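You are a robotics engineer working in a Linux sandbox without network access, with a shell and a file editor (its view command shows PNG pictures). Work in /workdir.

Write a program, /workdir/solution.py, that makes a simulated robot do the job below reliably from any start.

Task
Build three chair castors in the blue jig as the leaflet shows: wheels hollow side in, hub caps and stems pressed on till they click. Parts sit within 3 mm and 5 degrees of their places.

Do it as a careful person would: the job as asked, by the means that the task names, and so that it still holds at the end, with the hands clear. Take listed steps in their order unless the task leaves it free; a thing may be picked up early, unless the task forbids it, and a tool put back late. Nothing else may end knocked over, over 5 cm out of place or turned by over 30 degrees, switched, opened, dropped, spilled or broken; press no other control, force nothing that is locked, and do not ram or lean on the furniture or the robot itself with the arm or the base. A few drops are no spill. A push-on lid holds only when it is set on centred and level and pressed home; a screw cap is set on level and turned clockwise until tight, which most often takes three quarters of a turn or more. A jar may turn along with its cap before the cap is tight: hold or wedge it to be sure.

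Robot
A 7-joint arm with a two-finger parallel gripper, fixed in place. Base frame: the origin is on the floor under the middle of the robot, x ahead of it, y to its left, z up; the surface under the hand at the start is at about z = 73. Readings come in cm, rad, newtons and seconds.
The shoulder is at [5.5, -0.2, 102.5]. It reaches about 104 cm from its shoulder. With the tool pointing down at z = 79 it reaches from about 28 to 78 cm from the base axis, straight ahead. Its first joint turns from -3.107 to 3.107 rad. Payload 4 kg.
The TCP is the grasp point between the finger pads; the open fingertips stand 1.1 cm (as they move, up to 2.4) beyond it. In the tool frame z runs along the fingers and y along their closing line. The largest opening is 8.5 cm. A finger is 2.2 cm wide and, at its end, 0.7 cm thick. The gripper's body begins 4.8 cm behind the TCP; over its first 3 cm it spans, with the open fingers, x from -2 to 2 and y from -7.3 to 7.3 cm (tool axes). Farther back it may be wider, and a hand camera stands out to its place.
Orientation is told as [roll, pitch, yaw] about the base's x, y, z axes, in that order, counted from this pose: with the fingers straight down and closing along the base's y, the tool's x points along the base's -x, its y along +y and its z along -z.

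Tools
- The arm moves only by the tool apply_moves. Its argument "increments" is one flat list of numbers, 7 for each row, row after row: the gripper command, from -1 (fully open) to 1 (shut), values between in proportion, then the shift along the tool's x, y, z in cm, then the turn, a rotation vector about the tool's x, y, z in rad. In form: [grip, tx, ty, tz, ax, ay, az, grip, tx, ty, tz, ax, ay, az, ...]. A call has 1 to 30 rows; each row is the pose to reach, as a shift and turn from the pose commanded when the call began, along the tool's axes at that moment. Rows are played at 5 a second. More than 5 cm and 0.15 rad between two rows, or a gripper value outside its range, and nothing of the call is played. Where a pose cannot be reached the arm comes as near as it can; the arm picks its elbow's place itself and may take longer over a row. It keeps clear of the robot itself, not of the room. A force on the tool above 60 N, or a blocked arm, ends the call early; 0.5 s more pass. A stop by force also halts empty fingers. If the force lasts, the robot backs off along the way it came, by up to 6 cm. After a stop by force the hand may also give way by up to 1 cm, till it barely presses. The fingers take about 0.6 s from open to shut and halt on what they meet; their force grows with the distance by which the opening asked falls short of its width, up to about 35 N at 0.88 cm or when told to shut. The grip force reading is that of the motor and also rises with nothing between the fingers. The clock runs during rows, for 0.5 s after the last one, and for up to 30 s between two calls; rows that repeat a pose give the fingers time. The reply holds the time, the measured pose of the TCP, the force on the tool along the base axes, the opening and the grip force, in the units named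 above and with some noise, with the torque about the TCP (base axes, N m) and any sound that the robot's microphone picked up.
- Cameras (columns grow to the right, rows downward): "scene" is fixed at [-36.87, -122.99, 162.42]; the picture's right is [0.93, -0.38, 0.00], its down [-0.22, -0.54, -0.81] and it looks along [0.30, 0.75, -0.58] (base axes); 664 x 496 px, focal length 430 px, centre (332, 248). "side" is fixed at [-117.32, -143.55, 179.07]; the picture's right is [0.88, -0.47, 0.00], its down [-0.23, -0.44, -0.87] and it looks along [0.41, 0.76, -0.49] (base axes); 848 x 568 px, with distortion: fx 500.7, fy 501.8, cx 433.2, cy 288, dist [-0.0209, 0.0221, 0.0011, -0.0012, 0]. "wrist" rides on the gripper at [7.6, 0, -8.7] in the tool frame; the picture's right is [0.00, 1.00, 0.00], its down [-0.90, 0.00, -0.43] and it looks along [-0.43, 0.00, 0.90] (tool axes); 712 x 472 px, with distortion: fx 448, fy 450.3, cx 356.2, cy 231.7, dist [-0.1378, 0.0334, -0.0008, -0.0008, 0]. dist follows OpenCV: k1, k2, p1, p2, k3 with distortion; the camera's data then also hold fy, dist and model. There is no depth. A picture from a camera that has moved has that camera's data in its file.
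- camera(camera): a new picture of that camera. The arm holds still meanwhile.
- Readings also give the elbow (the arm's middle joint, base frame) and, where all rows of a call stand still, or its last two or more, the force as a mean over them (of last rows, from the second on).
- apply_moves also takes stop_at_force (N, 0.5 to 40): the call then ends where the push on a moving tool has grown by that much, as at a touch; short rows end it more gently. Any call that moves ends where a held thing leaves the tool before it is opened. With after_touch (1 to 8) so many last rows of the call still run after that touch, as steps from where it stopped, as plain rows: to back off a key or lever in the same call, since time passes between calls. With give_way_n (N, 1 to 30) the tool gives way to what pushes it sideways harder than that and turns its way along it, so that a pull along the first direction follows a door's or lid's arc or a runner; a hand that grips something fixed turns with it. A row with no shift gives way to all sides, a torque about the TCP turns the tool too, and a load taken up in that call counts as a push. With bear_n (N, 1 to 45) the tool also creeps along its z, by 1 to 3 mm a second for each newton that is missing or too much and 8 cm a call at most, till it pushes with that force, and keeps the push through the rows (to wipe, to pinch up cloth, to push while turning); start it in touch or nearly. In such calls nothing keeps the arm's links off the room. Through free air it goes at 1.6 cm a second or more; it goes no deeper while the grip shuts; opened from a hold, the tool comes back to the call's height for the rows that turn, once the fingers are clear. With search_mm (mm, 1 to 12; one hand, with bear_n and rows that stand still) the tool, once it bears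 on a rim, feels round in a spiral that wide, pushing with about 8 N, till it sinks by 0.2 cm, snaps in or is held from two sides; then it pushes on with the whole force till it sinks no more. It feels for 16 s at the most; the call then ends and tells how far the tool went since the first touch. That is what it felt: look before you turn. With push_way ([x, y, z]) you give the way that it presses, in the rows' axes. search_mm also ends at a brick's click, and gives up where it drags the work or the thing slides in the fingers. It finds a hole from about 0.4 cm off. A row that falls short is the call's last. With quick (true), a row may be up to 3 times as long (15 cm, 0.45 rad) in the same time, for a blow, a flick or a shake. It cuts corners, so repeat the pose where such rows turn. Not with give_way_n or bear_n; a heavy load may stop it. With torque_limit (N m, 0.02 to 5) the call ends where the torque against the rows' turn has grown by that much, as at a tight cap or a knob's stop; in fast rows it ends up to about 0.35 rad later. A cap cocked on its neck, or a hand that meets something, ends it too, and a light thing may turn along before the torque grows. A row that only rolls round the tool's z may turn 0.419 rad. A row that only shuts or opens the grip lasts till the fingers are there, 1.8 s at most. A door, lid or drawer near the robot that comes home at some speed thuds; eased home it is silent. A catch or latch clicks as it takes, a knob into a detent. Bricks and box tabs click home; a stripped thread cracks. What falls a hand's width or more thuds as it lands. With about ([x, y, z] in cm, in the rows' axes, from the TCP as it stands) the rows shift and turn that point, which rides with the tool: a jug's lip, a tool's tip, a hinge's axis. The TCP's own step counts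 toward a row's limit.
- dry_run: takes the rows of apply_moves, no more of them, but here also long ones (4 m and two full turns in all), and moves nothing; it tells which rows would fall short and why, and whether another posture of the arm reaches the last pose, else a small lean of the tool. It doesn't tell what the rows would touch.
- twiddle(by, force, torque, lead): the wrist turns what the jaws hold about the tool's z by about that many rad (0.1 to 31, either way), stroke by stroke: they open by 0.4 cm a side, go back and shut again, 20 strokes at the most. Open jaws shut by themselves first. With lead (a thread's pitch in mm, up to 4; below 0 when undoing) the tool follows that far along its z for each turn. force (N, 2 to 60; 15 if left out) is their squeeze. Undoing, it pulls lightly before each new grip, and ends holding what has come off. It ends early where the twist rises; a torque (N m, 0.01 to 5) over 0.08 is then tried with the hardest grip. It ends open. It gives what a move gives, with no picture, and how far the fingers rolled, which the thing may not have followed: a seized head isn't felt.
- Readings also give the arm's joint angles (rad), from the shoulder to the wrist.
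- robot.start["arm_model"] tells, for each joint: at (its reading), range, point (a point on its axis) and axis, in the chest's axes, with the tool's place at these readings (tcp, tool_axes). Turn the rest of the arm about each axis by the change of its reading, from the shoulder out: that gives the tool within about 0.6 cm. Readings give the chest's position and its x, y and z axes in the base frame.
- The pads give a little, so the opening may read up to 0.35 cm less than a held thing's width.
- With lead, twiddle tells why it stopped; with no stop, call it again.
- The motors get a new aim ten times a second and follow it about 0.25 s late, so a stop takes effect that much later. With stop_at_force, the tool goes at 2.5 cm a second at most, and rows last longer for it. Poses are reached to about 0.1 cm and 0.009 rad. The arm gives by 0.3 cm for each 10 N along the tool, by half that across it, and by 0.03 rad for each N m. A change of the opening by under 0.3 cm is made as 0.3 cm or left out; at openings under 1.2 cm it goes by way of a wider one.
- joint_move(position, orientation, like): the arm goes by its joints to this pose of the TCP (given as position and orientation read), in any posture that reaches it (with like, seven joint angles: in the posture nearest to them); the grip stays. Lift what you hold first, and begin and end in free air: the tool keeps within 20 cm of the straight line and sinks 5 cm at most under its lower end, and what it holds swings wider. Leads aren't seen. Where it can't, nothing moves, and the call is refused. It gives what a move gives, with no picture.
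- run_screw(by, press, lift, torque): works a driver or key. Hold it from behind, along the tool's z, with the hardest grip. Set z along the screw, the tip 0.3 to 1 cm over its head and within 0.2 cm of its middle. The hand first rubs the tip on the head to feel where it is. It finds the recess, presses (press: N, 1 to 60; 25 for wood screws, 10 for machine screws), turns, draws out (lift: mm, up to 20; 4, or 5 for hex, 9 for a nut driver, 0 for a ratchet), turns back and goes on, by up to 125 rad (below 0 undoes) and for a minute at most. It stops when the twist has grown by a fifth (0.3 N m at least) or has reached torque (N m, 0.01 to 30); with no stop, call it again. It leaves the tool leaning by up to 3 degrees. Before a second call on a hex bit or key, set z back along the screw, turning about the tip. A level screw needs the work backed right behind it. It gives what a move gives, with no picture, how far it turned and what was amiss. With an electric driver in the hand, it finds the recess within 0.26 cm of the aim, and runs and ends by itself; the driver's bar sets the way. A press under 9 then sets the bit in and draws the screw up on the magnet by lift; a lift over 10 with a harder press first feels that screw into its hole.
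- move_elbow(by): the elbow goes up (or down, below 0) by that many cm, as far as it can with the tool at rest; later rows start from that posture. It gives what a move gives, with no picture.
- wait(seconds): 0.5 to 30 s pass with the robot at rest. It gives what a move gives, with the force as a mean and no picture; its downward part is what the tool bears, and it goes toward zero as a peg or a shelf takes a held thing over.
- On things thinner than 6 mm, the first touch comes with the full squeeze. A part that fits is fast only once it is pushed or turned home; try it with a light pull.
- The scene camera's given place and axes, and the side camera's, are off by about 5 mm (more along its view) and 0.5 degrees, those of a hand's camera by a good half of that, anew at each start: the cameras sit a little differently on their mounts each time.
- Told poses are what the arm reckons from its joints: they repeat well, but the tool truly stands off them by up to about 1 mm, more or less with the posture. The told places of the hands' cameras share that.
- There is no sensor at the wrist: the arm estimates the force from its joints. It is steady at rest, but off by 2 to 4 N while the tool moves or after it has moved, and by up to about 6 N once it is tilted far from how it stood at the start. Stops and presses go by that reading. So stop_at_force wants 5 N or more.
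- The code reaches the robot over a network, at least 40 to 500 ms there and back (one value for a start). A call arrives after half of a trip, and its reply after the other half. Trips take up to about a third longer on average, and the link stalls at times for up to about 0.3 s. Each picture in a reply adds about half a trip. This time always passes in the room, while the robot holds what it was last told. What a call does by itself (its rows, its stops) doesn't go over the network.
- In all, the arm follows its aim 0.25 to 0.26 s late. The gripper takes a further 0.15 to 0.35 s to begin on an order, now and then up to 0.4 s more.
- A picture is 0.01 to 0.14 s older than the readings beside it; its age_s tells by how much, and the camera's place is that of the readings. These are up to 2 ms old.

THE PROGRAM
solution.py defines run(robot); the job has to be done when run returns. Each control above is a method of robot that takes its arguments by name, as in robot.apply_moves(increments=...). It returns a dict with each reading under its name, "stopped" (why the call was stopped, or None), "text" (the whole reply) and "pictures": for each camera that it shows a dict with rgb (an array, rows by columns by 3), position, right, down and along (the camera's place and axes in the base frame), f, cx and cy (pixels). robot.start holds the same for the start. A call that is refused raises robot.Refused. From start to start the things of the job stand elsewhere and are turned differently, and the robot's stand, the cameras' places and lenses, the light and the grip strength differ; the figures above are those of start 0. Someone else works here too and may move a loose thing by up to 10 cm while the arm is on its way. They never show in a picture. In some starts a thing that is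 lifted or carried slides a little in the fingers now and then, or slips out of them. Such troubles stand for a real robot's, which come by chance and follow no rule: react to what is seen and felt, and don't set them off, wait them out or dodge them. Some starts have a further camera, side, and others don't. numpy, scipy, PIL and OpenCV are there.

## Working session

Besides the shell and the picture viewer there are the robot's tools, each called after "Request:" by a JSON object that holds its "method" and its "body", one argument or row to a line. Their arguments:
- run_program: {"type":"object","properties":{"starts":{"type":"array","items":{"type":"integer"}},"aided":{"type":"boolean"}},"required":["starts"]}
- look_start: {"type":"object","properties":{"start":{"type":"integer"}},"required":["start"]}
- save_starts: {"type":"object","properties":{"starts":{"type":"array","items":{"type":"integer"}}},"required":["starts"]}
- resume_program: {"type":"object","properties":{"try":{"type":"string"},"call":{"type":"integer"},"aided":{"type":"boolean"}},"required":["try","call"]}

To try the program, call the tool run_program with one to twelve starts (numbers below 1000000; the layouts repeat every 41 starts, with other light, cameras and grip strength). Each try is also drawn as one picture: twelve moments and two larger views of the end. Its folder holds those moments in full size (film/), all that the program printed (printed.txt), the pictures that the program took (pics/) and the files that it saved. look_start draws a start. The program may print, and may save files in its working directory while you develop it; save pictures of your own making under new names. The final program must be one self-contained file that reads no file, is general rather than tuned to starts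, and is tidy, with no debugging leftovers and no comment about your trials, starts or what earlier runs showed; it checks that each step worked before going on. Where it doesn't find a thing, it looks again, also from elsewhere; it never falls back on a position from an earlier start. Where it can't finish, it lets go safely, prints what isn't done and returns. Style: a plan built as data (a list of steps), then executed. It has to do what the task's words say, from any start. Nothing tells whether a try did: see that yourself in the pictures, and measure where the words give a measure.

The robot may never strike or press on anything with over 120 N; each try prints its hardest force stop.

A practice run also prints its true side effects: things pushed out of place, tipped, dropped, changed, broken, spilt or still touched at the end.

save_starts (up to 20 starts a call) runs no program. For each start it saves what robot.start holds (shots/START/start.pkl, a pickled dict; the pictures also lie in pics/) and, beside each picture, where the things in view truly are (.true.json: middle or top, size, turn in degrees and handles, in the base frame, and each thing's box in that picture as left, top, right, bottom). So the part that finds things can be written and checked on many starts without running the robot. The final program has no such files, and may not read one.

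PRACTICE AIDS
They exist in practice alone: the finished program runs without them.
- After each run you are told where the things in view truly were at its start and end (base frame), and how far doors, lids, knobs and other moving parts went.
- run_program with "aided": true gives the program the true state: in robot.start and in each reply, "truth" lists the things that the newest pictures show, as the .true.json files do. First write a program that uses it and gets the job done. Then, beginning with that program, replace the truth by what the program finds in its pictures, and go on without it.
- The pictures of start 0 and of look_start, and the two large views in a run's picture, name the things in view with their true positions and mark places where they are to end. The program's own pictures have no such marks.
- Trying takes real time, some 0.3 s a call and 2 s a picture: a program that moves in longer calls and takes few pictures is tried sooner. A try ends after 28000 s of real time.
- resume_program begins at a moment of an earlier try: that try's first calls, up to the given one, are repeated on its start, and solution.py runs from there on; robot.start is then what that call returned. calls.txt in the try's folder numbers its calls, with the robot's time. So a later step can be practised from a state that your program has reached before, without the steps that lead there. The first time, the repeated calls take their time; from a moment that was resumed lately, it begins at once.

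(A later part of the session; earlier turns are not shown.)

View /workdir/v/a.png

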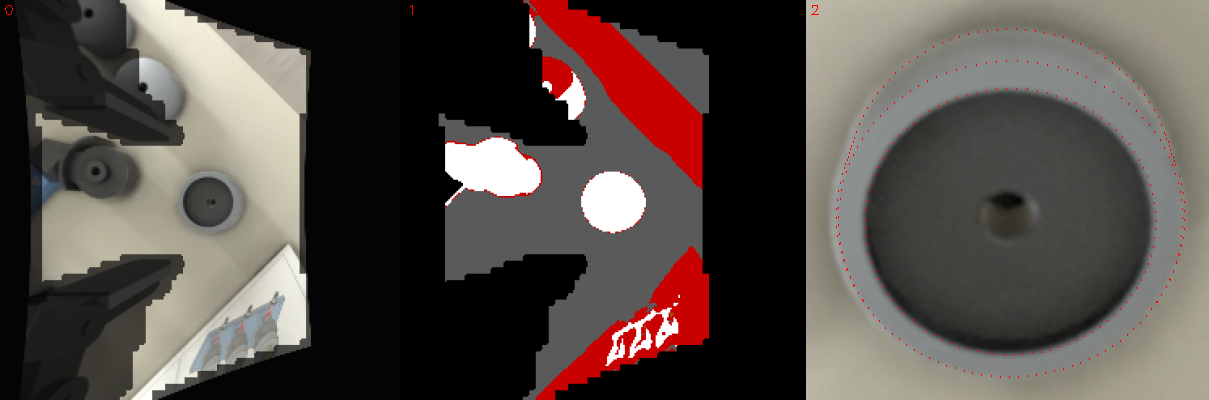

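```bash
cd /workdir; wc -l src/*; cat build.py; cat src/00_head* src/10_shapes* src/20_models* src/25_parts*
```

```text
   96 src/00_head.py
  161 src/10_shapes.py
  106 src/20_models.py
  109 src/25_parts.py
  212 src/30_vision.py
   55 src/40_find.py
  133 src/45_scan.py
  187 src/50_hand.py
  146 src/55_bench.py
  163 src/60_pick.py
  174 src/65_strays.py
   94 src/67_turn.py
  211 src/70_fit.py
  125 src/80_plan.py
 1972 total
"""build.py [footer ...]: solution.py = src/*.py + dev footers"""
import sys,glob
src='\n\n'.join(open(f).read().rstrip('\n')+'\n' for f in sorted(glob.glob('src/*.py')))
for f in sys.argv[1:]: src+='\n\n'+open(f).read()
open('solution.py','w').write(src); compile(src,'solution.py','exec'); print(len(src.splitlines()),'lines')
"""Builds three chair castors in the blue jig, in the order of the leaflet.

Parts are found by their outlines in the hand camera's pictures. Lengths are
in cm, angles in rad, forces in N.
"""
from collections import Counter, namedtuple
from contextlib import suppress
from dataclasses import dataclass
from functools import cache, cached_property
from itertools import chain, islice, product

import cv2
import numpy as np
from scipy.spatial.transform import Rotation

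PI = np.pi
UP = np.array([0.0, 0.0, 1.0])


# ---------------------------------------------------------------- geometry

def turn(vector):
    return Rotation.from_rotvec(vector).as_matrix()


def turn_between(a, b):
    """The rotation vector, in the axes a, that takes a to b."""
    return Rotation.from_matrix(a.T @ b).as_rotvec()


def wrap(angle):
    return (angle + PI) % (2 * PI) - PI


def gap(a, b):
    """Distance between two places, seen from above."""
    return float(np.hypot(a[0] - b[0], a[1] - b[1]))


def unit(vector):
    return vector / max(np.linalg.norm(vector), 1e-9)


def angle_between(a, b):
    return float(np.arctan2(np.linalg.norm(np.cross(a, b)), np.dot(a, b)))


def bearing(vector):
    return float(np.arctan2(vector[1], vector[0]))


@dataclass
class Pose:
    at: np.ndarray
    axes: np.ndarray

    @staticmethod
    def level(at, yaw=0.0):
        return Pose(np.array(at, float), turn(yaw * UP))

    @property
    def yaw(self):
        return bearing(self.axes[:, 0])

    @property
    def lean(self):
        return angle_between(self.axes[:, 2], UP)

    def __call__(self, points):
        return np.asarray(points, float) @ self.axes.T + self.at

    def __matmul__(self, other):
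        return Pose(self(other.at), self.axes @ other.axes)

    def inverse(self):
        return Pose(-self.axes.T @ self.at, self.axes.T)

    def shifted(self, by):
        return Pose(self.at + by, self.axes)

    def nudged(self, step):
        """Shifted by step[:3] and turned by step[3:], both in the outer axes."""
        return Pose(self.at + step[:3], turn(step[3:6]) @ self.axes)


FINGERS_DOWN = np.diag([-1.0, 1.0, -1.0])


def hand_down(at, yaw, lean=(0, 0, 0)):
    """A tool pose with the fingers down, then turned about its own axes by lean; the camera looks toward yaw."""
    return Pose(np.array(at, float), turn(yaw * UP) @ FINGERS_DOWN @ turn(lean))


def heading(tool):
    """The yaw of a tool pose, told by its closing line."""
    return wrap(bearing(tool.axes[:, 1]) - PI / 2)
# ------------------------------------------------------------------ shapes
# A model is a list of shapes. A shape gives points on the edges that a camera
# may see (with their tangents), tells which points it hides from that camera,
# and how far points are from it.

EDGE_SPACING = 0.15
SKIN = 0.02
ALONG_X = turn([0, PI / 2, 0])


def join(pieces):
    return tuple(np.concatenate(column) for column in zip(*pieces))


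def line_points(a, b):
    length = np.linalg.norm(b - a)
    count = max(2, int(length / EDGE_SPACING))
    share = (np.arange(count)[:, None] + 0.5) / count
    return a + share * (b - a), np.tile((b - a) / length, (count, 1))


def arc_points(radius, z, span=(0, 2 * PI)):
    count = max(24, int(radius * (span[1] - span[0]) / EDGE_SPACING))
    angle = span[0] + (np.arange(count) + 0.5) / count * (span[1] - span[0])
    cos, sin = np.cos(angle), np.sin(angle)
    return np.stack([radius * cos, radius * sin, 0 * cos + z], 1), np.stack([-sin, cos, 0 * cos], 1)


class Shape:
    solid = False

    def __init__(self, at, axes, drawn):
        self.frame = Pose(np.array(at, float), np.eye(3) if axes is None else axes)
        self.inward = self.frame.inverse()
        self.drawn = drawn

    def edges(self, eye):
        points, tangents = self.own_edges(self.inward(eye))
        return self.frame(points), tangents @ self.frame.axes.T

    def hides(self, points, eye):
        start = self.inward(points)
        way = self.inward(eye) - start
        enter, leave = self.crossing(start, np.where(np.abs(way) < 1e-9, 1e-9, way))
        return (leave > enter) & (leave > 0) & (enter < 1)

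    def distance(self, points):
        beyond = self.beyond(self.inward(points))
        return np.linalg.norm(np.maximum(beyond, 0), axis=1) + np.minimum(beyond.max(1), 0)


class Line(Shape):
    def __init__(self, a, b):
        super().__init__((0, 0, 0), None, True)
        self.ends = np.array([a, b], float)

    def own_edges(self, eye):
        return line_points(*self.ends)


class Arc(Shape):
    def __init__(self, radius, at, axes=None, span=(0, 2 * PI)):
        super().__init__(at, axes, True)
        self.radius, self.span = radius, span

    def own_edges(self, eye):
        return arc_points(self.radius, 0, self.span)


class Box(Shape):
    solid = True

    def __init__(self, xs, ys, zs, axes=None, drawn=True):
        super().__init__((0, 0, 0), axes, drawn)
        self.low, self.high = np.sort(np.array([xs, ys, zs], float), 1).T

    def own_edges(self, eye):
        corners = [np.where([n & 1, n & 2, n & 4], self.high, self.low) for n in range(8)]
        return join(line_points(corners[n], corners[n | bit])
                    for n in range(8) for bit in (1, 2, 4) if not n & bit)

    def crossing(self, start, way):
        a, b = (self.low + SKIN - start) / way, (self.high - SKIN - start) / way
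        return np.minimum(a, b).max(1), np.maximum(a, b).min(1)

    def beyond(self, points):
        return np.maximum(self.low - points, points - self.high)

    def surface(self, spacing):
        steps = (np.linspace(low, high, int((high - low) / spacing) + 2) for low, high in zip(self.low, self.high))
        grid = np.stack(np.meshgrid(*steps), -1).reshape(-1, 3)
        return self.frame(grid[self.beyond(grid).max(1) > -1e-6])


class Turned(Shape):
    """A convex shape as from a lathe; its profile lists (radius, z) from the lower end up."""
    solid = True

    def __init__(self, profile, at=(0, 0, 0), axes=None, drawn=True):
        super().__init__(at, axes, drawn)
        self.profile = np.array(profile, float)
        self.ends = self.profile[[0, -1], 1]
        self.normals = np.array([(0, -1), *np.diff(self.profile, axis=0)[:, ::-1] * [1, -1], (0, 1)])

    def own_edges(self, eye):
        pieces = []
        for n, (radius, z) in enumerate(self.profile):
            points, tangents = arc_points(radius, z)
            to_eye = np.stack([points[:, :2] @ eye[:2] / radius - radius, eye[2] - points[:, 2]], 1)
            below, above = (to_eye @ self.normals[n:n + 2].T > 0).T
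            seen = below | above if z in self.ends else below ^ above
            pieces.append((points[seen], tangents[seen]))
        for low, high, normal in zip(self.profile, self.profile[1:], self.normals[1:]):
            cos = (low[0] - normal[1] / normal[0] * (eye[2] - low[1])) / max(np.hypot(*eye[:2]), 1e-9)
            if abs(cos) < 1 and high[1] - low[1] > 2 * EDGE_SPACING:
                for angle in (bearing(eye) - np.arccos(cos), bearing(eye) + np.arccos(cos)):
                    plane = np.array([[np.cos(angle), np.sin(angle), 0], UP])
                    pieces.append(line_points(low @ plane, high @ plane))
        return join(pieces)

    def crossing(self, start, way):
        a = (self.ends[0] + SKIN - start[:, 2]) / way[:, 2]
        b = (self.ends[1] - SKIN - start[:, 2]) / way[:, 2]
        square = (way[:, :2] ** 2).sum(1)
        middle = -(start[:, :2] * way[:, :2]).sum(1) / square
        outside = ((start[:, :2] ** 2).sum(1) - (self.profile[:, 0].min() - SKIN) ** 2) / square
        half = np.sqrt(np.maximum(middle ** 2 - outside, 0))
        return np.maximum(np.minimum(a, b), middle - half), np.minimum(np.maximum(a, b), middle + half)

    def beyond(self, points):
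        return np.stack([np.hypot(points[:, 0], points[:, 1]) - self.profile[:, 0].max(),
                         np.maximum(self.ends[0] - points[:, 2], points[:, 2] - self.ends[1])], 1)


def rod(radius, low, high, **placing):
    return Turned([(radius, low), (radius, high)], **placing)


Thing = namedtuple("Thing", "model pose")


def hidden(points, eye, things):
    mask = np.zeros(len(points), bool)
    for model, pose in things:
        inward = pose.inverse()
        own_points, own_eye = inward(points), inward(eye)
        for shape in model:
            if shape.solid:
                mask |= shape.hides(own_points, own_eye)
    return mask


def distances(points, things):
    """How far each point is from the nearest of the things."""
    nearest = np.full(len(points), np.inf)
    for model, pose in things:
        own_points = pose.inverse()(points)
        for shape in model:
            if shape.solid:
                nearest = np.minimum(nearest, shape.distance(own_points))
    return nearest
# ------------------------------------------------------------------ models
# The jig's origin is the middle pocket, level with the plate's top; x points
# from the cradles to the pockets. A part's origin is on its axis, at its
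# underside; a stem's is on its axis at the front of its collar.

PLATE = 1.2
STATIONS = (-8.5, 0.0, 8.5)
SOCKET = np.array([-5.25, -1.9, 1.04])
BODY_WIDTH = 2.08
AXLE_LENGTH = 6.0
STEM_PIN = 1.8
WHEEL_WIDTH = 1.71
CAP_HEIGHT = 1.01


def jig_model():
    shapes = [Box((-5.56, 3.6), (-13.5, 12.5), (-PLATE, 0))]
    for y in STATIONS:
        cradle = y + SOCKET[1]
        shapes += [Arc(1.225, (0, y, 0)),
                   Box((-5.27, -3.82), (cradle - 1.2, cradle + 1.2), (-0.1, 1.3)),
                   Box((-5.27, -3.82), (cradle - 1.59, cradle - 1.11), (-0.1, 2.155)),
                   Box((-5.27, -3.82), (cradle + 1.11, cradle + 1.59), (-0.1, 2.155))]
    return shapes


def body_model():
    """The disc and its boss, the block with the socket, the web between them and the hood."""
    hood = np.radians([135.5, 255.5])
    shapes = [rod(2.39, 0.5, 1.58), rod(0.89, 0, BODY_WIDTH), Arc(0.43, (0, 0, BODY_WIDTH)), Arc(0.43, (0, 0, 0)),
              Box((SOCKET[0], -2.98), (-2.93, -0.87), (0, BODY_WIDTH)), Arc(0.465, SOCKET, ALONG_X),
              Box((1.7, 2.9), (-1.35, 1.35), (0.45, 1.63), turn(np.radians(211) * UP), drawn=False)]
    shapes += [Arc(radius, (0, 0, z), span=hood) for radius in (2.84, 3.09) for z in (0, BODY_WIDTH)]
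    for angle in hood:
        outward = turn(angle * UP)[:, 0]
        shapes += [Line(radius * outward, radius * outward + BODY_WIDTH * UP) for radius in (2.84, 3.09)]
        shapes += [Line(2.84 * outward + z * UP, 3.09 * outward + z * UP) for z in (0, BODY_WIDTH)]
    return shapes + [Box((2.84, 3.06), (-0.4, 0.4), (0, BODY_WIDTH), turn(angle * UP), drawn=False)
                     for angle in np.linspace(hood[0] + 0.13, hood[1] - 0.13, 8)]


def wheel_model(face):
    """A wheel whose hollow side is at the height face."""
    return [Turned([(2.65, 0), (2.705, 0.13), (2.705, WHEEL_WIDTH - 0.11), (2.66, WHEEL_WIDTH)]),
            Arc(2.245, (0, 0, face)), Arc(0.4, (0, 0, WHEEL_WIDTH - face))]


JIG = jig_model()
BODY = body_model()
BODY_DISC = BODY[:4]
AXLE = [rod(1.2, 0, 0.5), Turned([(0.4, 0.5), (0.4, AXLE_LENGTH - 0.12), (0.3, AXLE_LENGTH)])]
WHEEL_HOLLOW_UP, WHEEL_HOLLOW_DOWN = wheel_model(WHEEL_WIDTH), wheel_model(0)
CAP = [Turned([(1.2, 0), (1.2, 0.82), (1.06, CAP_HEIGHT)]), Arc(0.42, (0, 0, 0))]
STEM = [Turned([(0.45, 0), (0.45, STEM_PIN - 0.14), (0.34, STEM_PIN)], axes=ALONG_X), rod(0.8, -0.33, 0, axes=ALONG_X),
        rod(0.56, -2.44, -0.33, axes=ALONG_X), Arc(0.575, (-1.96, 0, 0), ALONG_X), Arc(0.575, (-2.11, 0, 0), ALONG_X)]

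TRAY_SLOTS = [(0.16, y, 1.62) for y in (-4.5, 0.0, 4.5)]
TRAY = [Box((-2.88, 2.88), (-6.38, 6.38), (0, 1.4))] + [
    Line((-0.1, y + side, 1.4), (2.6, y + side, 1.4)) for _, y, _ in TRAY_SLOTS for side in (-0.95, 0.95)]

FULL_OPENING = 8.515
PAD_HALF_WIDTH = 1.1
PAD_THICKNESS = 0.655
PAD_LENGTH = 3.75


def fingertip(opening):
    """How far the fingertips stand beyond the TCP: each finger swings on a link."""
    return 1.1 + np.sqrt(5.715 ** 2 - (3.65 - (FULL_OPENING - opening) / 2) ** 2) - 4.398


def finger_solids(opening, margin=0.0):
    """The pads and the links behind them, in the tool's axes."""
    tip, inner = fingertip(opening), opening / 2
    layers = [(PAD_HALF_WIDTH, 0.7, 0.0, PAD_LENGTH), (0.8, 1.45, 0.7, PAD_LENGTH),
              (1.4, 2.3, 3.0, 5.0), (1.9, 3.1, 4.2, 7.5)]
    return [Box((-wide - margin, wide + margin), (side * (inner - margin), side * (inner + thick + margin)),
                (tip - top, tip - bottom + margin), drawn=False)
            for side in (-1, 1) for wide, thick, bottom, top in layers]


# Behind the fingers: their linkage, the gripper's body and its plug, the two cameras and the wrist.
HAND_SOLIDS = [Box((-2.1, 2.1), (-7.3, 7.3), (-10.5, -4.8)), Box((-3.8, 3.8), (-4.3, 4.3), (-15, -7.5)),
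               Box((-6.5, -3.8), (-3, 3), (-13.5, -9.3)), Box((5, 10), (-2, 2), (-12, -7.8)),
               Box((4, 8.5), (-5, 5), (-18.5, -15)), Box((-4.6, 4.6), (-4.6, 4.6), (-35, -15))]
HAND_POINTS = np.concatenate([box.surface(1.5) for box in HAND_SOLIDS])


@cache
def finger_points(opening):
    return np.concatenate([box.surface(0.45 if box.high[2] > 0 else 0.9) for box in finger_solids(opening)])


def pad_outline():
    """The edges of the open pads that the hand camera sees best."""
    tip, wide = fingertip(FULL_OPENING), PAD_HALF_WIDTH
    lines = []
    for side in (-1, 1):
        inner, outer = side * FULL_OPENING / 2, side * (FULL_OPENING / 2 + PAD_THICKNESS)
        lines += [Line((-wide, inner, tip - 0.5), (-wide, inner, tip - 3.2)),
                  Line((wide, outer, tip - 0.5), (wide, outer, tip - 3.6)),
                  Line((-0.7, inner, tip - 0.05), (0.7, inner, tip - 0.05)),
                  Line((wide, inner, tip - 0.45), (wide, outer, tip - 0.45))]
    return lines


# A way to hold a part: the point between the fingertips in the part's axes,
# the hand's yaw against the part's (None for any), the width there, and how
# much less it is liked than the best.
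Grip = namedtuple("Grip", "tips yaw width cost")


# A way to take a stray part at all: a point between the pads, the closing line, and the width there.
Pinch = namedtuple("Pinch", "point line width")
ALL_ROUND = np.arange(-PI, PI, PI / 12)


def across(point, width, axes=np.eye(3)):
    """The pinches across a round section."""
    return [Pinch(point, axes @ turn(yaw * UP)[:, 0], width) for yaw in ALL_ROUND[:12]]


def by_faces(radius, z, width, yaws=ALL_ROUND[::3]):
    return [Pinch(turn(yaw * UP) @ (radius, 0, z), UP, width) for yaw in yaws]


@dataclass(frozen=True, eq=False)
class Kind:
    """A kind of part. It goes along way to its seat (in a station's axes) and meets its mate entry before it.

    A patch of its colour has about that area and lies round middle. Restings
    are the tilts at which it may be let go, each with a cost for what is then left to do.
    """
    name: str
    model: list
    seat: tuple
    entry: float
    grips: tuple
    pinches: list
    restings: tuple
    colour: str
    area: float
    middle: tuple
    round: bool = True
    way: tuple = (0, 0, -1)

    def seat_in(self, jig, station):
        return jig @ Pose.level(np.array(self.seat) + [0, STATIONS[station], 0])


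USUAL_LEAN = 0.45
PAST_HOOD = np.radians(15)
BLOCK = (-4.2, SOCKET[1], BODY_WIDTH / 2)
DISC_RESTINGS = ((0, 0), (0.25, 0.4), (0.5, 0.8), (0.7, 1.2), (0.9, 1.8), (1.35, 4.5), (PI / 2, 4), (1.75, 5), (PI, 7))
WHEEL = dict(pinches=across((0, 0, WHEEL_WIDTH / 2), 5.5) + by_faces(2.0, WHEEL_WIDTH / 2, WHEEL_WIDTH),
             restings=DISC_RESTINGS, colour="grey", area=24, middle=(0, 0, WHEEL_WIDTH / 2))

AXLE_PIN = Kind("axle", AXLE, (0, 0, -0.5), 0.5, (Grip((0, 0, 3.4), None, 0.8, 0),),
                pinches=across((0, 0, 3.6), 0.8) + across((0, 0, 2.4), 0.8) + across((0, 0, 5.0), 0.8),
                restings=((0, 0), (0.15, 0.5), (1.7, 4), (PI, 9)), colour="green", area=3, middle=(0, 0, 0.25))
LOWER_WHEEL = Kind("lower wheel", WHEEL_HOLLOW_UP, (0, 0, 0), 5.5, (Grip((0, 0, 0.3), None, 5.5, 0),), **WHEEL)
CASTOR_BODY = Kind("body", BODY, (0, 0, 1.3), 4.2,
                   (Grip((0, 0, 0.68), PAST_HOOD, 4.8, 0), Grip((0, 0, 0.68), PAST_HOOD + PI, 4.8, 0.4),
                    Grip((0, 0, 1.68), None, 1.8, 2.0)),
                   pinches=[Pinch((0, 0, BODY_WIDTH / 2), turn(PAST_HOOD * UP)[:, 1], 4.8),
                            Pinch(BLOCK, np.array([0, 1, 0]), BODY_WIDTH), Pinch(BLOCK, UP, BODY_WIDTH),
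                            *by_faces(0, BODY_WIDTH / 2, BODY_WIDTH, [0])],
                   restings=DISC_RESTINGS, colour="grey", area=28, middle=(0, 0, BODY_WIDTH / 2), round=False)
UPPER_WHEEL = Kind("upper wheel", WHEEL_HOLLOW_DOWN, (0, 0, 2.96), 2.04, (Grip((0, 0, 0.45), None, 5.5, 0),), **WHEEL)
HUB_CAP = Kind("hub cap", CAP, (0, 0, 4.8), 0.7, (Grip((0, 0, 0.2), None, 2.4, 0),),
               pinches=across((0, 0, 0.5), 2.4) + by_faces(0, 0.5, CAP_HEIGHT, [0]),
               restings=DISC_RESTINGS, colour="green", area=4.5, middle=(0, 0, 0.5))
CASTOR_STEM = Kind("stem", STEM, tuple(SOCKET + [0, 0, 1.3]), STEM_PIN,
                   tuple(Grip((-1.47, 0, -0.2), yaw, 1.1, 0) for yaw in (0, PI)),
                   pinches=across((-1.6, 0, 0), 1.1, ALONG_X) + across((1.3, 0, 0), 0.9, ALONG_X),
                   restings=((0, 0), (0.5, 1), (1.0, 2)), colour="steel", area=4.5, middle=(-0.4, 0, 0),
                   round=False, way=(1, 0, 0))
KINDS = (AXLE_PIN, LOWER_WHEEL, CASTOR_BODY, UPPER_WHEEL, HUB_CAP, CASTOR_STEM)


@dataclass(eq=False)
class Part:
    """A part and how well the pictures bear it out. A stray one does not lie as they were laid out."""
    kind: Kind
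    pose: Pose
    support: float = 1.0
    stray: bool = False

    @property
    def thing(self):
        return Thing(self.kind.model, self.pose)

    @property
    def fallen(self):
        """Whether it has to be set upright before it can be fitted."""
        return self.pose.lean > USUAL_LEAN and self.kind is not CASTOR_STEM

    @property
    def outline(self):
        """Points on the edges of its solids."""
        eyes = 50 * np.vstack([np.eye(3), -np.eye(3)])
        return self.pose(np.vstack([shape.edges(eye)[0] for shape in self.kind.model if shape.solid for eye in eyes]))


@dataclass(frozen=True)
class Step:
    kind: Kind
    station: int
    action: object

    def seat(self, jig):
        return self.kind.seat_in(jig, self.station)

    def __str__(self):
        return f"{self.kind.name} of castor {self.station + 1}"
```

```bash
cd /workdir; cat src/30_vision* src/40_find*
```

```text
# ------------------------------------------------------------------ vision

CAMERA_ON_TOOL = Pose(np.array([7.635, 0.0, -8.81]),
                      np.array([[0, -0.9026, -0.4305], [1, 0, 0], [0, -0.4305, 0.9026]]))
NO_MOUNT_ERROR = Pose(np.zeros(3), np.eye(3))
DIRECTIONS = 8


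class View:
    """A picture and where it was taken from."""

    def __init__(self, picture, mount=NO_MOUNT_ERROR, opening=None):
        self.rgb = np.ascontiguousarray(picture["rgb"])
        self.focal = np.array([picture["f"], picture.get("fy", picture["f"])])
        self.centre = np.array([picture["cx"], picture["cy"]])
        self.lens = np.array(picture.get("dist", np.zeros(5)), float)
        u, _, v = np.linalg.svd(np.stack([picture[axis] for axis in ("right", "down", "along")], 1))
        self.told = Pose(np.array(picture["position"], float), u @ v)
        self.mount = mount
        self.tool = self.told @ CAMERA_ON_TOOL.inverse()
        self.fingers = [] if opening is None else [Thing(finger_solids(opening, 0.08), self.tool)]
        self.tones = cv2.GaussianBlur(16 * np.sqrt(self.rgb.astype(np.float32)), (0, 0), 0.6)

    @property
    def camera(self):
        return self.told @ self.mount

    def project(self, seen):
        """Pixels of points given in the camera's axes; far off for those outside its view."""
        depth = np.maximum(seen[..., 2], 1e-3)
        x, y = seen[..., 0] / depth, seen[..., 1] / depth
        k1, k2, p1, p2, k3 = self.lens
        r2 = np.minimum(x * x + y * y, 2.0)
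        radial = 1 + r2 * (k1 + r2 * (k2 + r2 * k3))
        bent = np.stack([x * radial + 2 * p1 * x * y + p2 * (r2 + 2 * x * x),
                         y * radial + p1 * (r2 + 2 * y * y) + 2 * p2 * x * y], -1)
        return np.where(r2[..., None] < 2.0, self.centre + self.focal * bent, -1e3)

    def pixels(self, points):
        return self.project(self.camera.inverse()(points))

    def inside(self, pixels, border=4):
        return ((pixels > border) & (pixels < np.array(self.rgb.shape[1::-1]) - 1 - border)).all(-1)

    def shows(self, points, things=()):
        return self.inside(self.pixels(points)) & ~hidden(points, self.camera.at, [*self.fingers, *things])

    def colours(self, points):
        """The colours at a grid or a row of points."""
        pixels = self.pixels(points).astype(np.float32)
        grid = pixels if pixels.ndim == 3 else pixels[None]
        found = cv2.remap(self.rgb, grid[..., 0], grid[..., 1], cv2.INTER_LINEAR)
        return found.reshape(points.shape).astype(np.float32) + 4

    @cached_property
    def faint(self):
        """The contrast below which an edge is lost in the picture's grain."""
        return 1 + 1.5 * float(np.median(np.linalg.norm(np.diff(self.tones[::4], axis=1), axis=2)))

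    @cached_property
    def edge_maps(self):
        """For each of some directions across an edge, how surely one runs near each pixel."""
        dx, dy = (cv2.Sobel(self.tones, cv2.CV_32F, *order, scale=1 / 8) for order in ((1, 0), (0, 1)))
        xx, xy, yy = (cv2.GaussianBlur((a * b).sum(2), (0, 0), 0.8) for a, b in ((dx, dx), (dx, dy), (dy, dy)))
        maps = []
        for angle in np.arange(DIRECTIONS) * PI / DIRECTIONS:
            excess = np.sqrt(np.maximum((xx - yy) * np.cos(2 * angle) + 2 * xy * np.sin(2 * angle), 0))
            maps.append(cv2.dilate((excess / (excess + 2 * self.faint)).astype(np.float32), np.ones((2, 2))))
        return np.array(maps)

    def nearest_edges(self, pixels, normals, reach):
        """For each pixel, the offset along its normal to the likeliest edge, and that edge's contrast."""
        steps = np.arange(-reach - 1.5, reach + 1.6, 0.5)
        across = pixels[:, None] + steps[None, :, None] * normals[:, None]
        profile = 0
        for aside in (-1.5, 0, 1.5):
            spots = (across + aside * (normals[:, ::-1] * [-1, 1])[:, None]).astype(np.float32)
            profile = profile + cv2.remap(self.tones, spots[..., 0], spots[..., 1], cv2.INTER_CUBIC,
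                                          borderMode=cv2.BORDER_REPLICATE) / 3
        slope = np.linalg.norm(profile[:, 2:] - profile[:, :-2], axis=2)
        before, here, after, steps = slope[:, :-2], slope[:, 1:-1], slope[:, 2:], steps[2:-2]
        peaks = here * ((here > before) & (here >= after))
        best = np.arange(len(pixels)), (peaks * np.exp(-0.5 * (steps / (0.6 * reach)) ** 2)).argmax(1)
        bend = np.minimum(before[best] - 2 * here[best] + after[best], -1e-6)
        return steps[best[1]] + np.clip(0.25 * (before[best] - after[best]) / bend, -0.3, 0.3), peaks[best]


# A model in a picture: place(x) is its pose in the base frame and camera(x)
# the camera's, for the unknowns x; the things in front may hide some of it.
Sighting = namedtuple("Sighting", "view model place camera in_front")
Fit = namedtuple("Fit", "pose support shown")


def visible_edges(sighting, x):
    """The model's edge points in view, with their pixels and normals, and their share of those that face it."""
    view, model, place, camera, in_front = sighting
    pose, camera = place(x), camera(x)
    eye = pose.inverse()(camera.at)
    points, tangents = join(shape.edges(eye) for shape in model if shape.drawn)
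    facing = ~hidden(points, eye, [Thing(model, NO_MOUNT_ERROR)])
    seen = camera.inverse() @ pose
    pixels = view.project(seen(points))
    along = view.project(seen(points + 0.01 * tangents)) - pixels
    length = np.linalg.norm(along, axis=1)
    keep = facing & view.inside(pixels) & (length > 0.03) & ~hidden(pose(points), camera.at, in_front)
    normals = along[keep, ::-1] * [-1, 1] / length[keep, None]
    return points[keep], pixels[keep], normals, keep.sum() / max(facing.sum(), 1)


def fit_edges(sightings, spread, reaches):
    """Moves the unknowns, each expected within its spread of zero, until the models' edges lie on the pictures'.

    Returns them, the share of the edge points that the pictures bear out, and the share that is in view.
    """
    spread = np.asarray(spread, float)
    free = np.flatnonzero(spread)
    x = np.zeros(len(spread))
    for reach in reaches:
        misses, slopes, weights, shown = [], [], [], []
        for sighting in sightings:
            points, pixels, normals, share = visible_edges(sighting, x)
            shown.append(share)
            if len(points) < 8:
                continue
            offsets, contrast = sighting.view.nearest_edges(pixels, normals, reach)
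            moved = [sighting.view.project((sighting.camera(y).inverse() @ sighting.place(y))(points))
                     for y in x + 1e-4 * np.eye(len(x))[free]]
            slopes.append(np.stack([((p - pixels) * normals).sum(1) / 1e-4 for p in moved], 1))
            misses.append(-offsets)
            weights.append(np.clip((contrast / sighting.view.faint - 1) / 3, 0, 1))
        if not misses:
            return x, 0.0, 0.0
        miss, slope, weight = map(np.concatenate, (misses, slopes, weights))
        stiffness, step = 1 / spread[free] ** 2, np.zeros(len(free))
        for sharpness in (1, 1, 1, 2, 2, 2):
            trust = weight / (1 + ((miss + slope @ step) / (0.25 * reach)) ** 2) ** sharpness
            step = -np.linalg.solve(slope.T @ (trust[:, None] * slope) + np.diag(stiffness),
                                    slope.T @ (trust * miss) + stiffness * x[free])
        x[free] += step
    support = np.mean((np.abs(miss + slope @ step) < 1.0) * np.minimum(3 * weight, 1))
    return x, float(support), float(np.mean(shown))


ON_TABLE = (0.5, 0.5, 0, 0, 0, 0)
TURNING_ON_TABLE = (0.5, 0.5, 0, 0, 0, 0.2)


def locate(views, model, guess, spread, reaches=(4, 3, 2, 2), in_front=()):
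    """The model's pose near the guess; spread is for shifts along and turns about level axes with the guess's yaw."""
    level = Pose.level(guess.at, guess.yaw)
    tilt = level.inverse() @ guess

    def place(x):
        return level @ tilt.nudged(x)

    sightings = [Sighting(view, model, place, lambda x, view=view: view.camera, [*view.fingers, *in_front])
                 for view in views]
    x, support, shown = fit_edges(sightings, spread, reaches)
    return Fit(place(x), support, shown)


def edge_scores(view, model, pose, shifts, in_front=()):
    """How well the picture shows the model's edges at a pose, for each of some small shifts."""
    sighting = Sighting(view, model, lambda x: pose, lambda x: view.camera, [*view.fingers, *in_front])
    *edges, shown = visible_edges(sighting, None)
    if shown < 0.4:
        return np.zeros(len(shifts))
    points, pixels, normals = (column[::1 + len(column) // 150] for column in edges)
    direction = np.round(np.arctan2(normals[:, 1], normals[:, 0]) * DIRECTIONS / PI).astype(int) % DIRECTIONS
    slopes = (view.pixels(pose(points) + 0.01 * np.eye(3)[:, None]) - pixels) / 0.01
    moved = (pixels + 0.5).astype(np.float32) + np.tensordot(shifts.astype(np.float32), slopes.astype(np.float32), 1)
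    _, rows, columns = view.edge_maps.shape
    cells = (direction * rows + moved[..., 1].astype(np.int32)) * columns + moved[..., 0].astype(np.int32)
    return view.edge_maps.take(cells, mode="clip").mean(1)


def shift_grid(within, step=0.1, rise=0.0):
    def steps(most):
        return np.arange(-round(most / step), round(most / step) + 1) * step

    return np.stack(np.meshgrid(steps(within), steps(within), steps(rise)), -1).reshape(-1, 3)


def search(views, model, guesses, shifts, in_front=()):
    """The guesses, each moved by the shift at which the pictures show its edges best; the best first."""
    found = []
    for guess in guesses:
        scores = sum(edge_scores(view, model, guess, shifts, in_front) for view in views)
        found.append((scores.max(), guess.shifted(shifts[scores.argmax()])))
    return [pose for _, pose in sorted(found, key=lambda item: -item[0])]


def calibrate(views, jig):
    """How the hand camera sits on its mount, and the jig's pose, from views of the jig past the open fingers."""
    def mount(x):
        return NO_MOUNT_ERROR.nudged(x[:6])

    def place(x):
        return jig.nudged(x[6:])

    sightings = []
    for view in views:
        def camera(x, view=view):
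            return view.told @ mount(x)

        sightings += [Sighting(view, JIG, place, camera, view.fingers),
                      Sighting(view, pad_outline(), lambda x, view=view: view.tool, camera, [])]
    spread = (0.3, 0.3, 0.3, 0.01, 0.01, 0.01, 1, 1, 1, 0, 0, 0.05)
    x, support, _ = fit_edges(sightings, spread, (24, 18, 14, 10, 6, 4, 3, 2))
    return mount(x), place(x), support


# ----------------------------------------------------------------- finding

class Map:
    """A level square of the room, cut into cells."""

    def __init__(self, middle, half, cell):
        self.middle, self.half, self.cell = np.array(middle, float), half, cell
        steps = np.arange(-half, half, cell)
        x, y = np.meshgrid(steps, steps)
        self.points = self.middle + np.stack([x, y, 0 * x], -1)

    def place(self, column, row):
        return self.middle + [column * self.cell - self.half, row * self.cell - self.half, 0]

    def read(self, values, points):
        cells = np.round((points[..., :2] - self.middle[:2] + self.half) / self.cell).astype(int)
        cells = np.clip(cells, 0, len(values) - 1)
        return values[cells[..., 1], cells[..., 0]]

    def disc(self, radius):
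        size = 2 * int(round(radius / self.cell)) + 1
        return cv2.getStructuringElement(cv2.MORPH_ELLIPSE, (size, size))


def patches(mask, least):
    """The connected patches of a mask with at least so many cells, each as rows of (column, row)."""
    count, labels, stats, _ = cv2.connectedComponentsWithStats(mask.astype(np.uint8))
    return [np.argwhere(labels == n)[:, ::-1].astype(np.float32)
            for n in range(1, count) if stats[n, cv2.CC_STAT_AREA] >= least]


def jig_guesses(view, height):
    """Poses for the jig from blue patches, each with how badly the patch's size fits."""
    area = Map((0, 0, height), 90, 0.3)
    red, green, blue = cv2.split(view.colours(area.points) + 4)
    guesses = []
    for cells in patches((blue > 1.3 * red) & (blue > 1.07 * green), 40 / area.cell ** 2):
        middle, (width, length), angle = cv2.minAreaRect(cells)
        if width > length:
            width, length, angle = length, width, angle + 90
        misfit = abs(width * area.cell - 9.3) + abs(length * area.cell - 26)
        plate = Pose.level(area.place(*middle), np.radians(angle))
        if plate.axes[:, 0] @ plate.at < 0:
            plate = Pose.level(plate.at, plate.yaw + PI)
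        guesses.append((misfit, plate))
    return guesses


def fit_jig(view, plate):
    """The jig's best fit to a blue patch, which may lie either way round."""
    fits = [locate([view], JIG, plate @ Pose.level((0, 0, 0), flip) @ Pose.level((1.0, 0.5, 0)),
                   (1, 1, 1, 0, 0, 0.1), (16, 12, 8, 5, 3, 2)) for flip in (0, PI)]
    return max(fits, key=lambda fit: fit.support)
```

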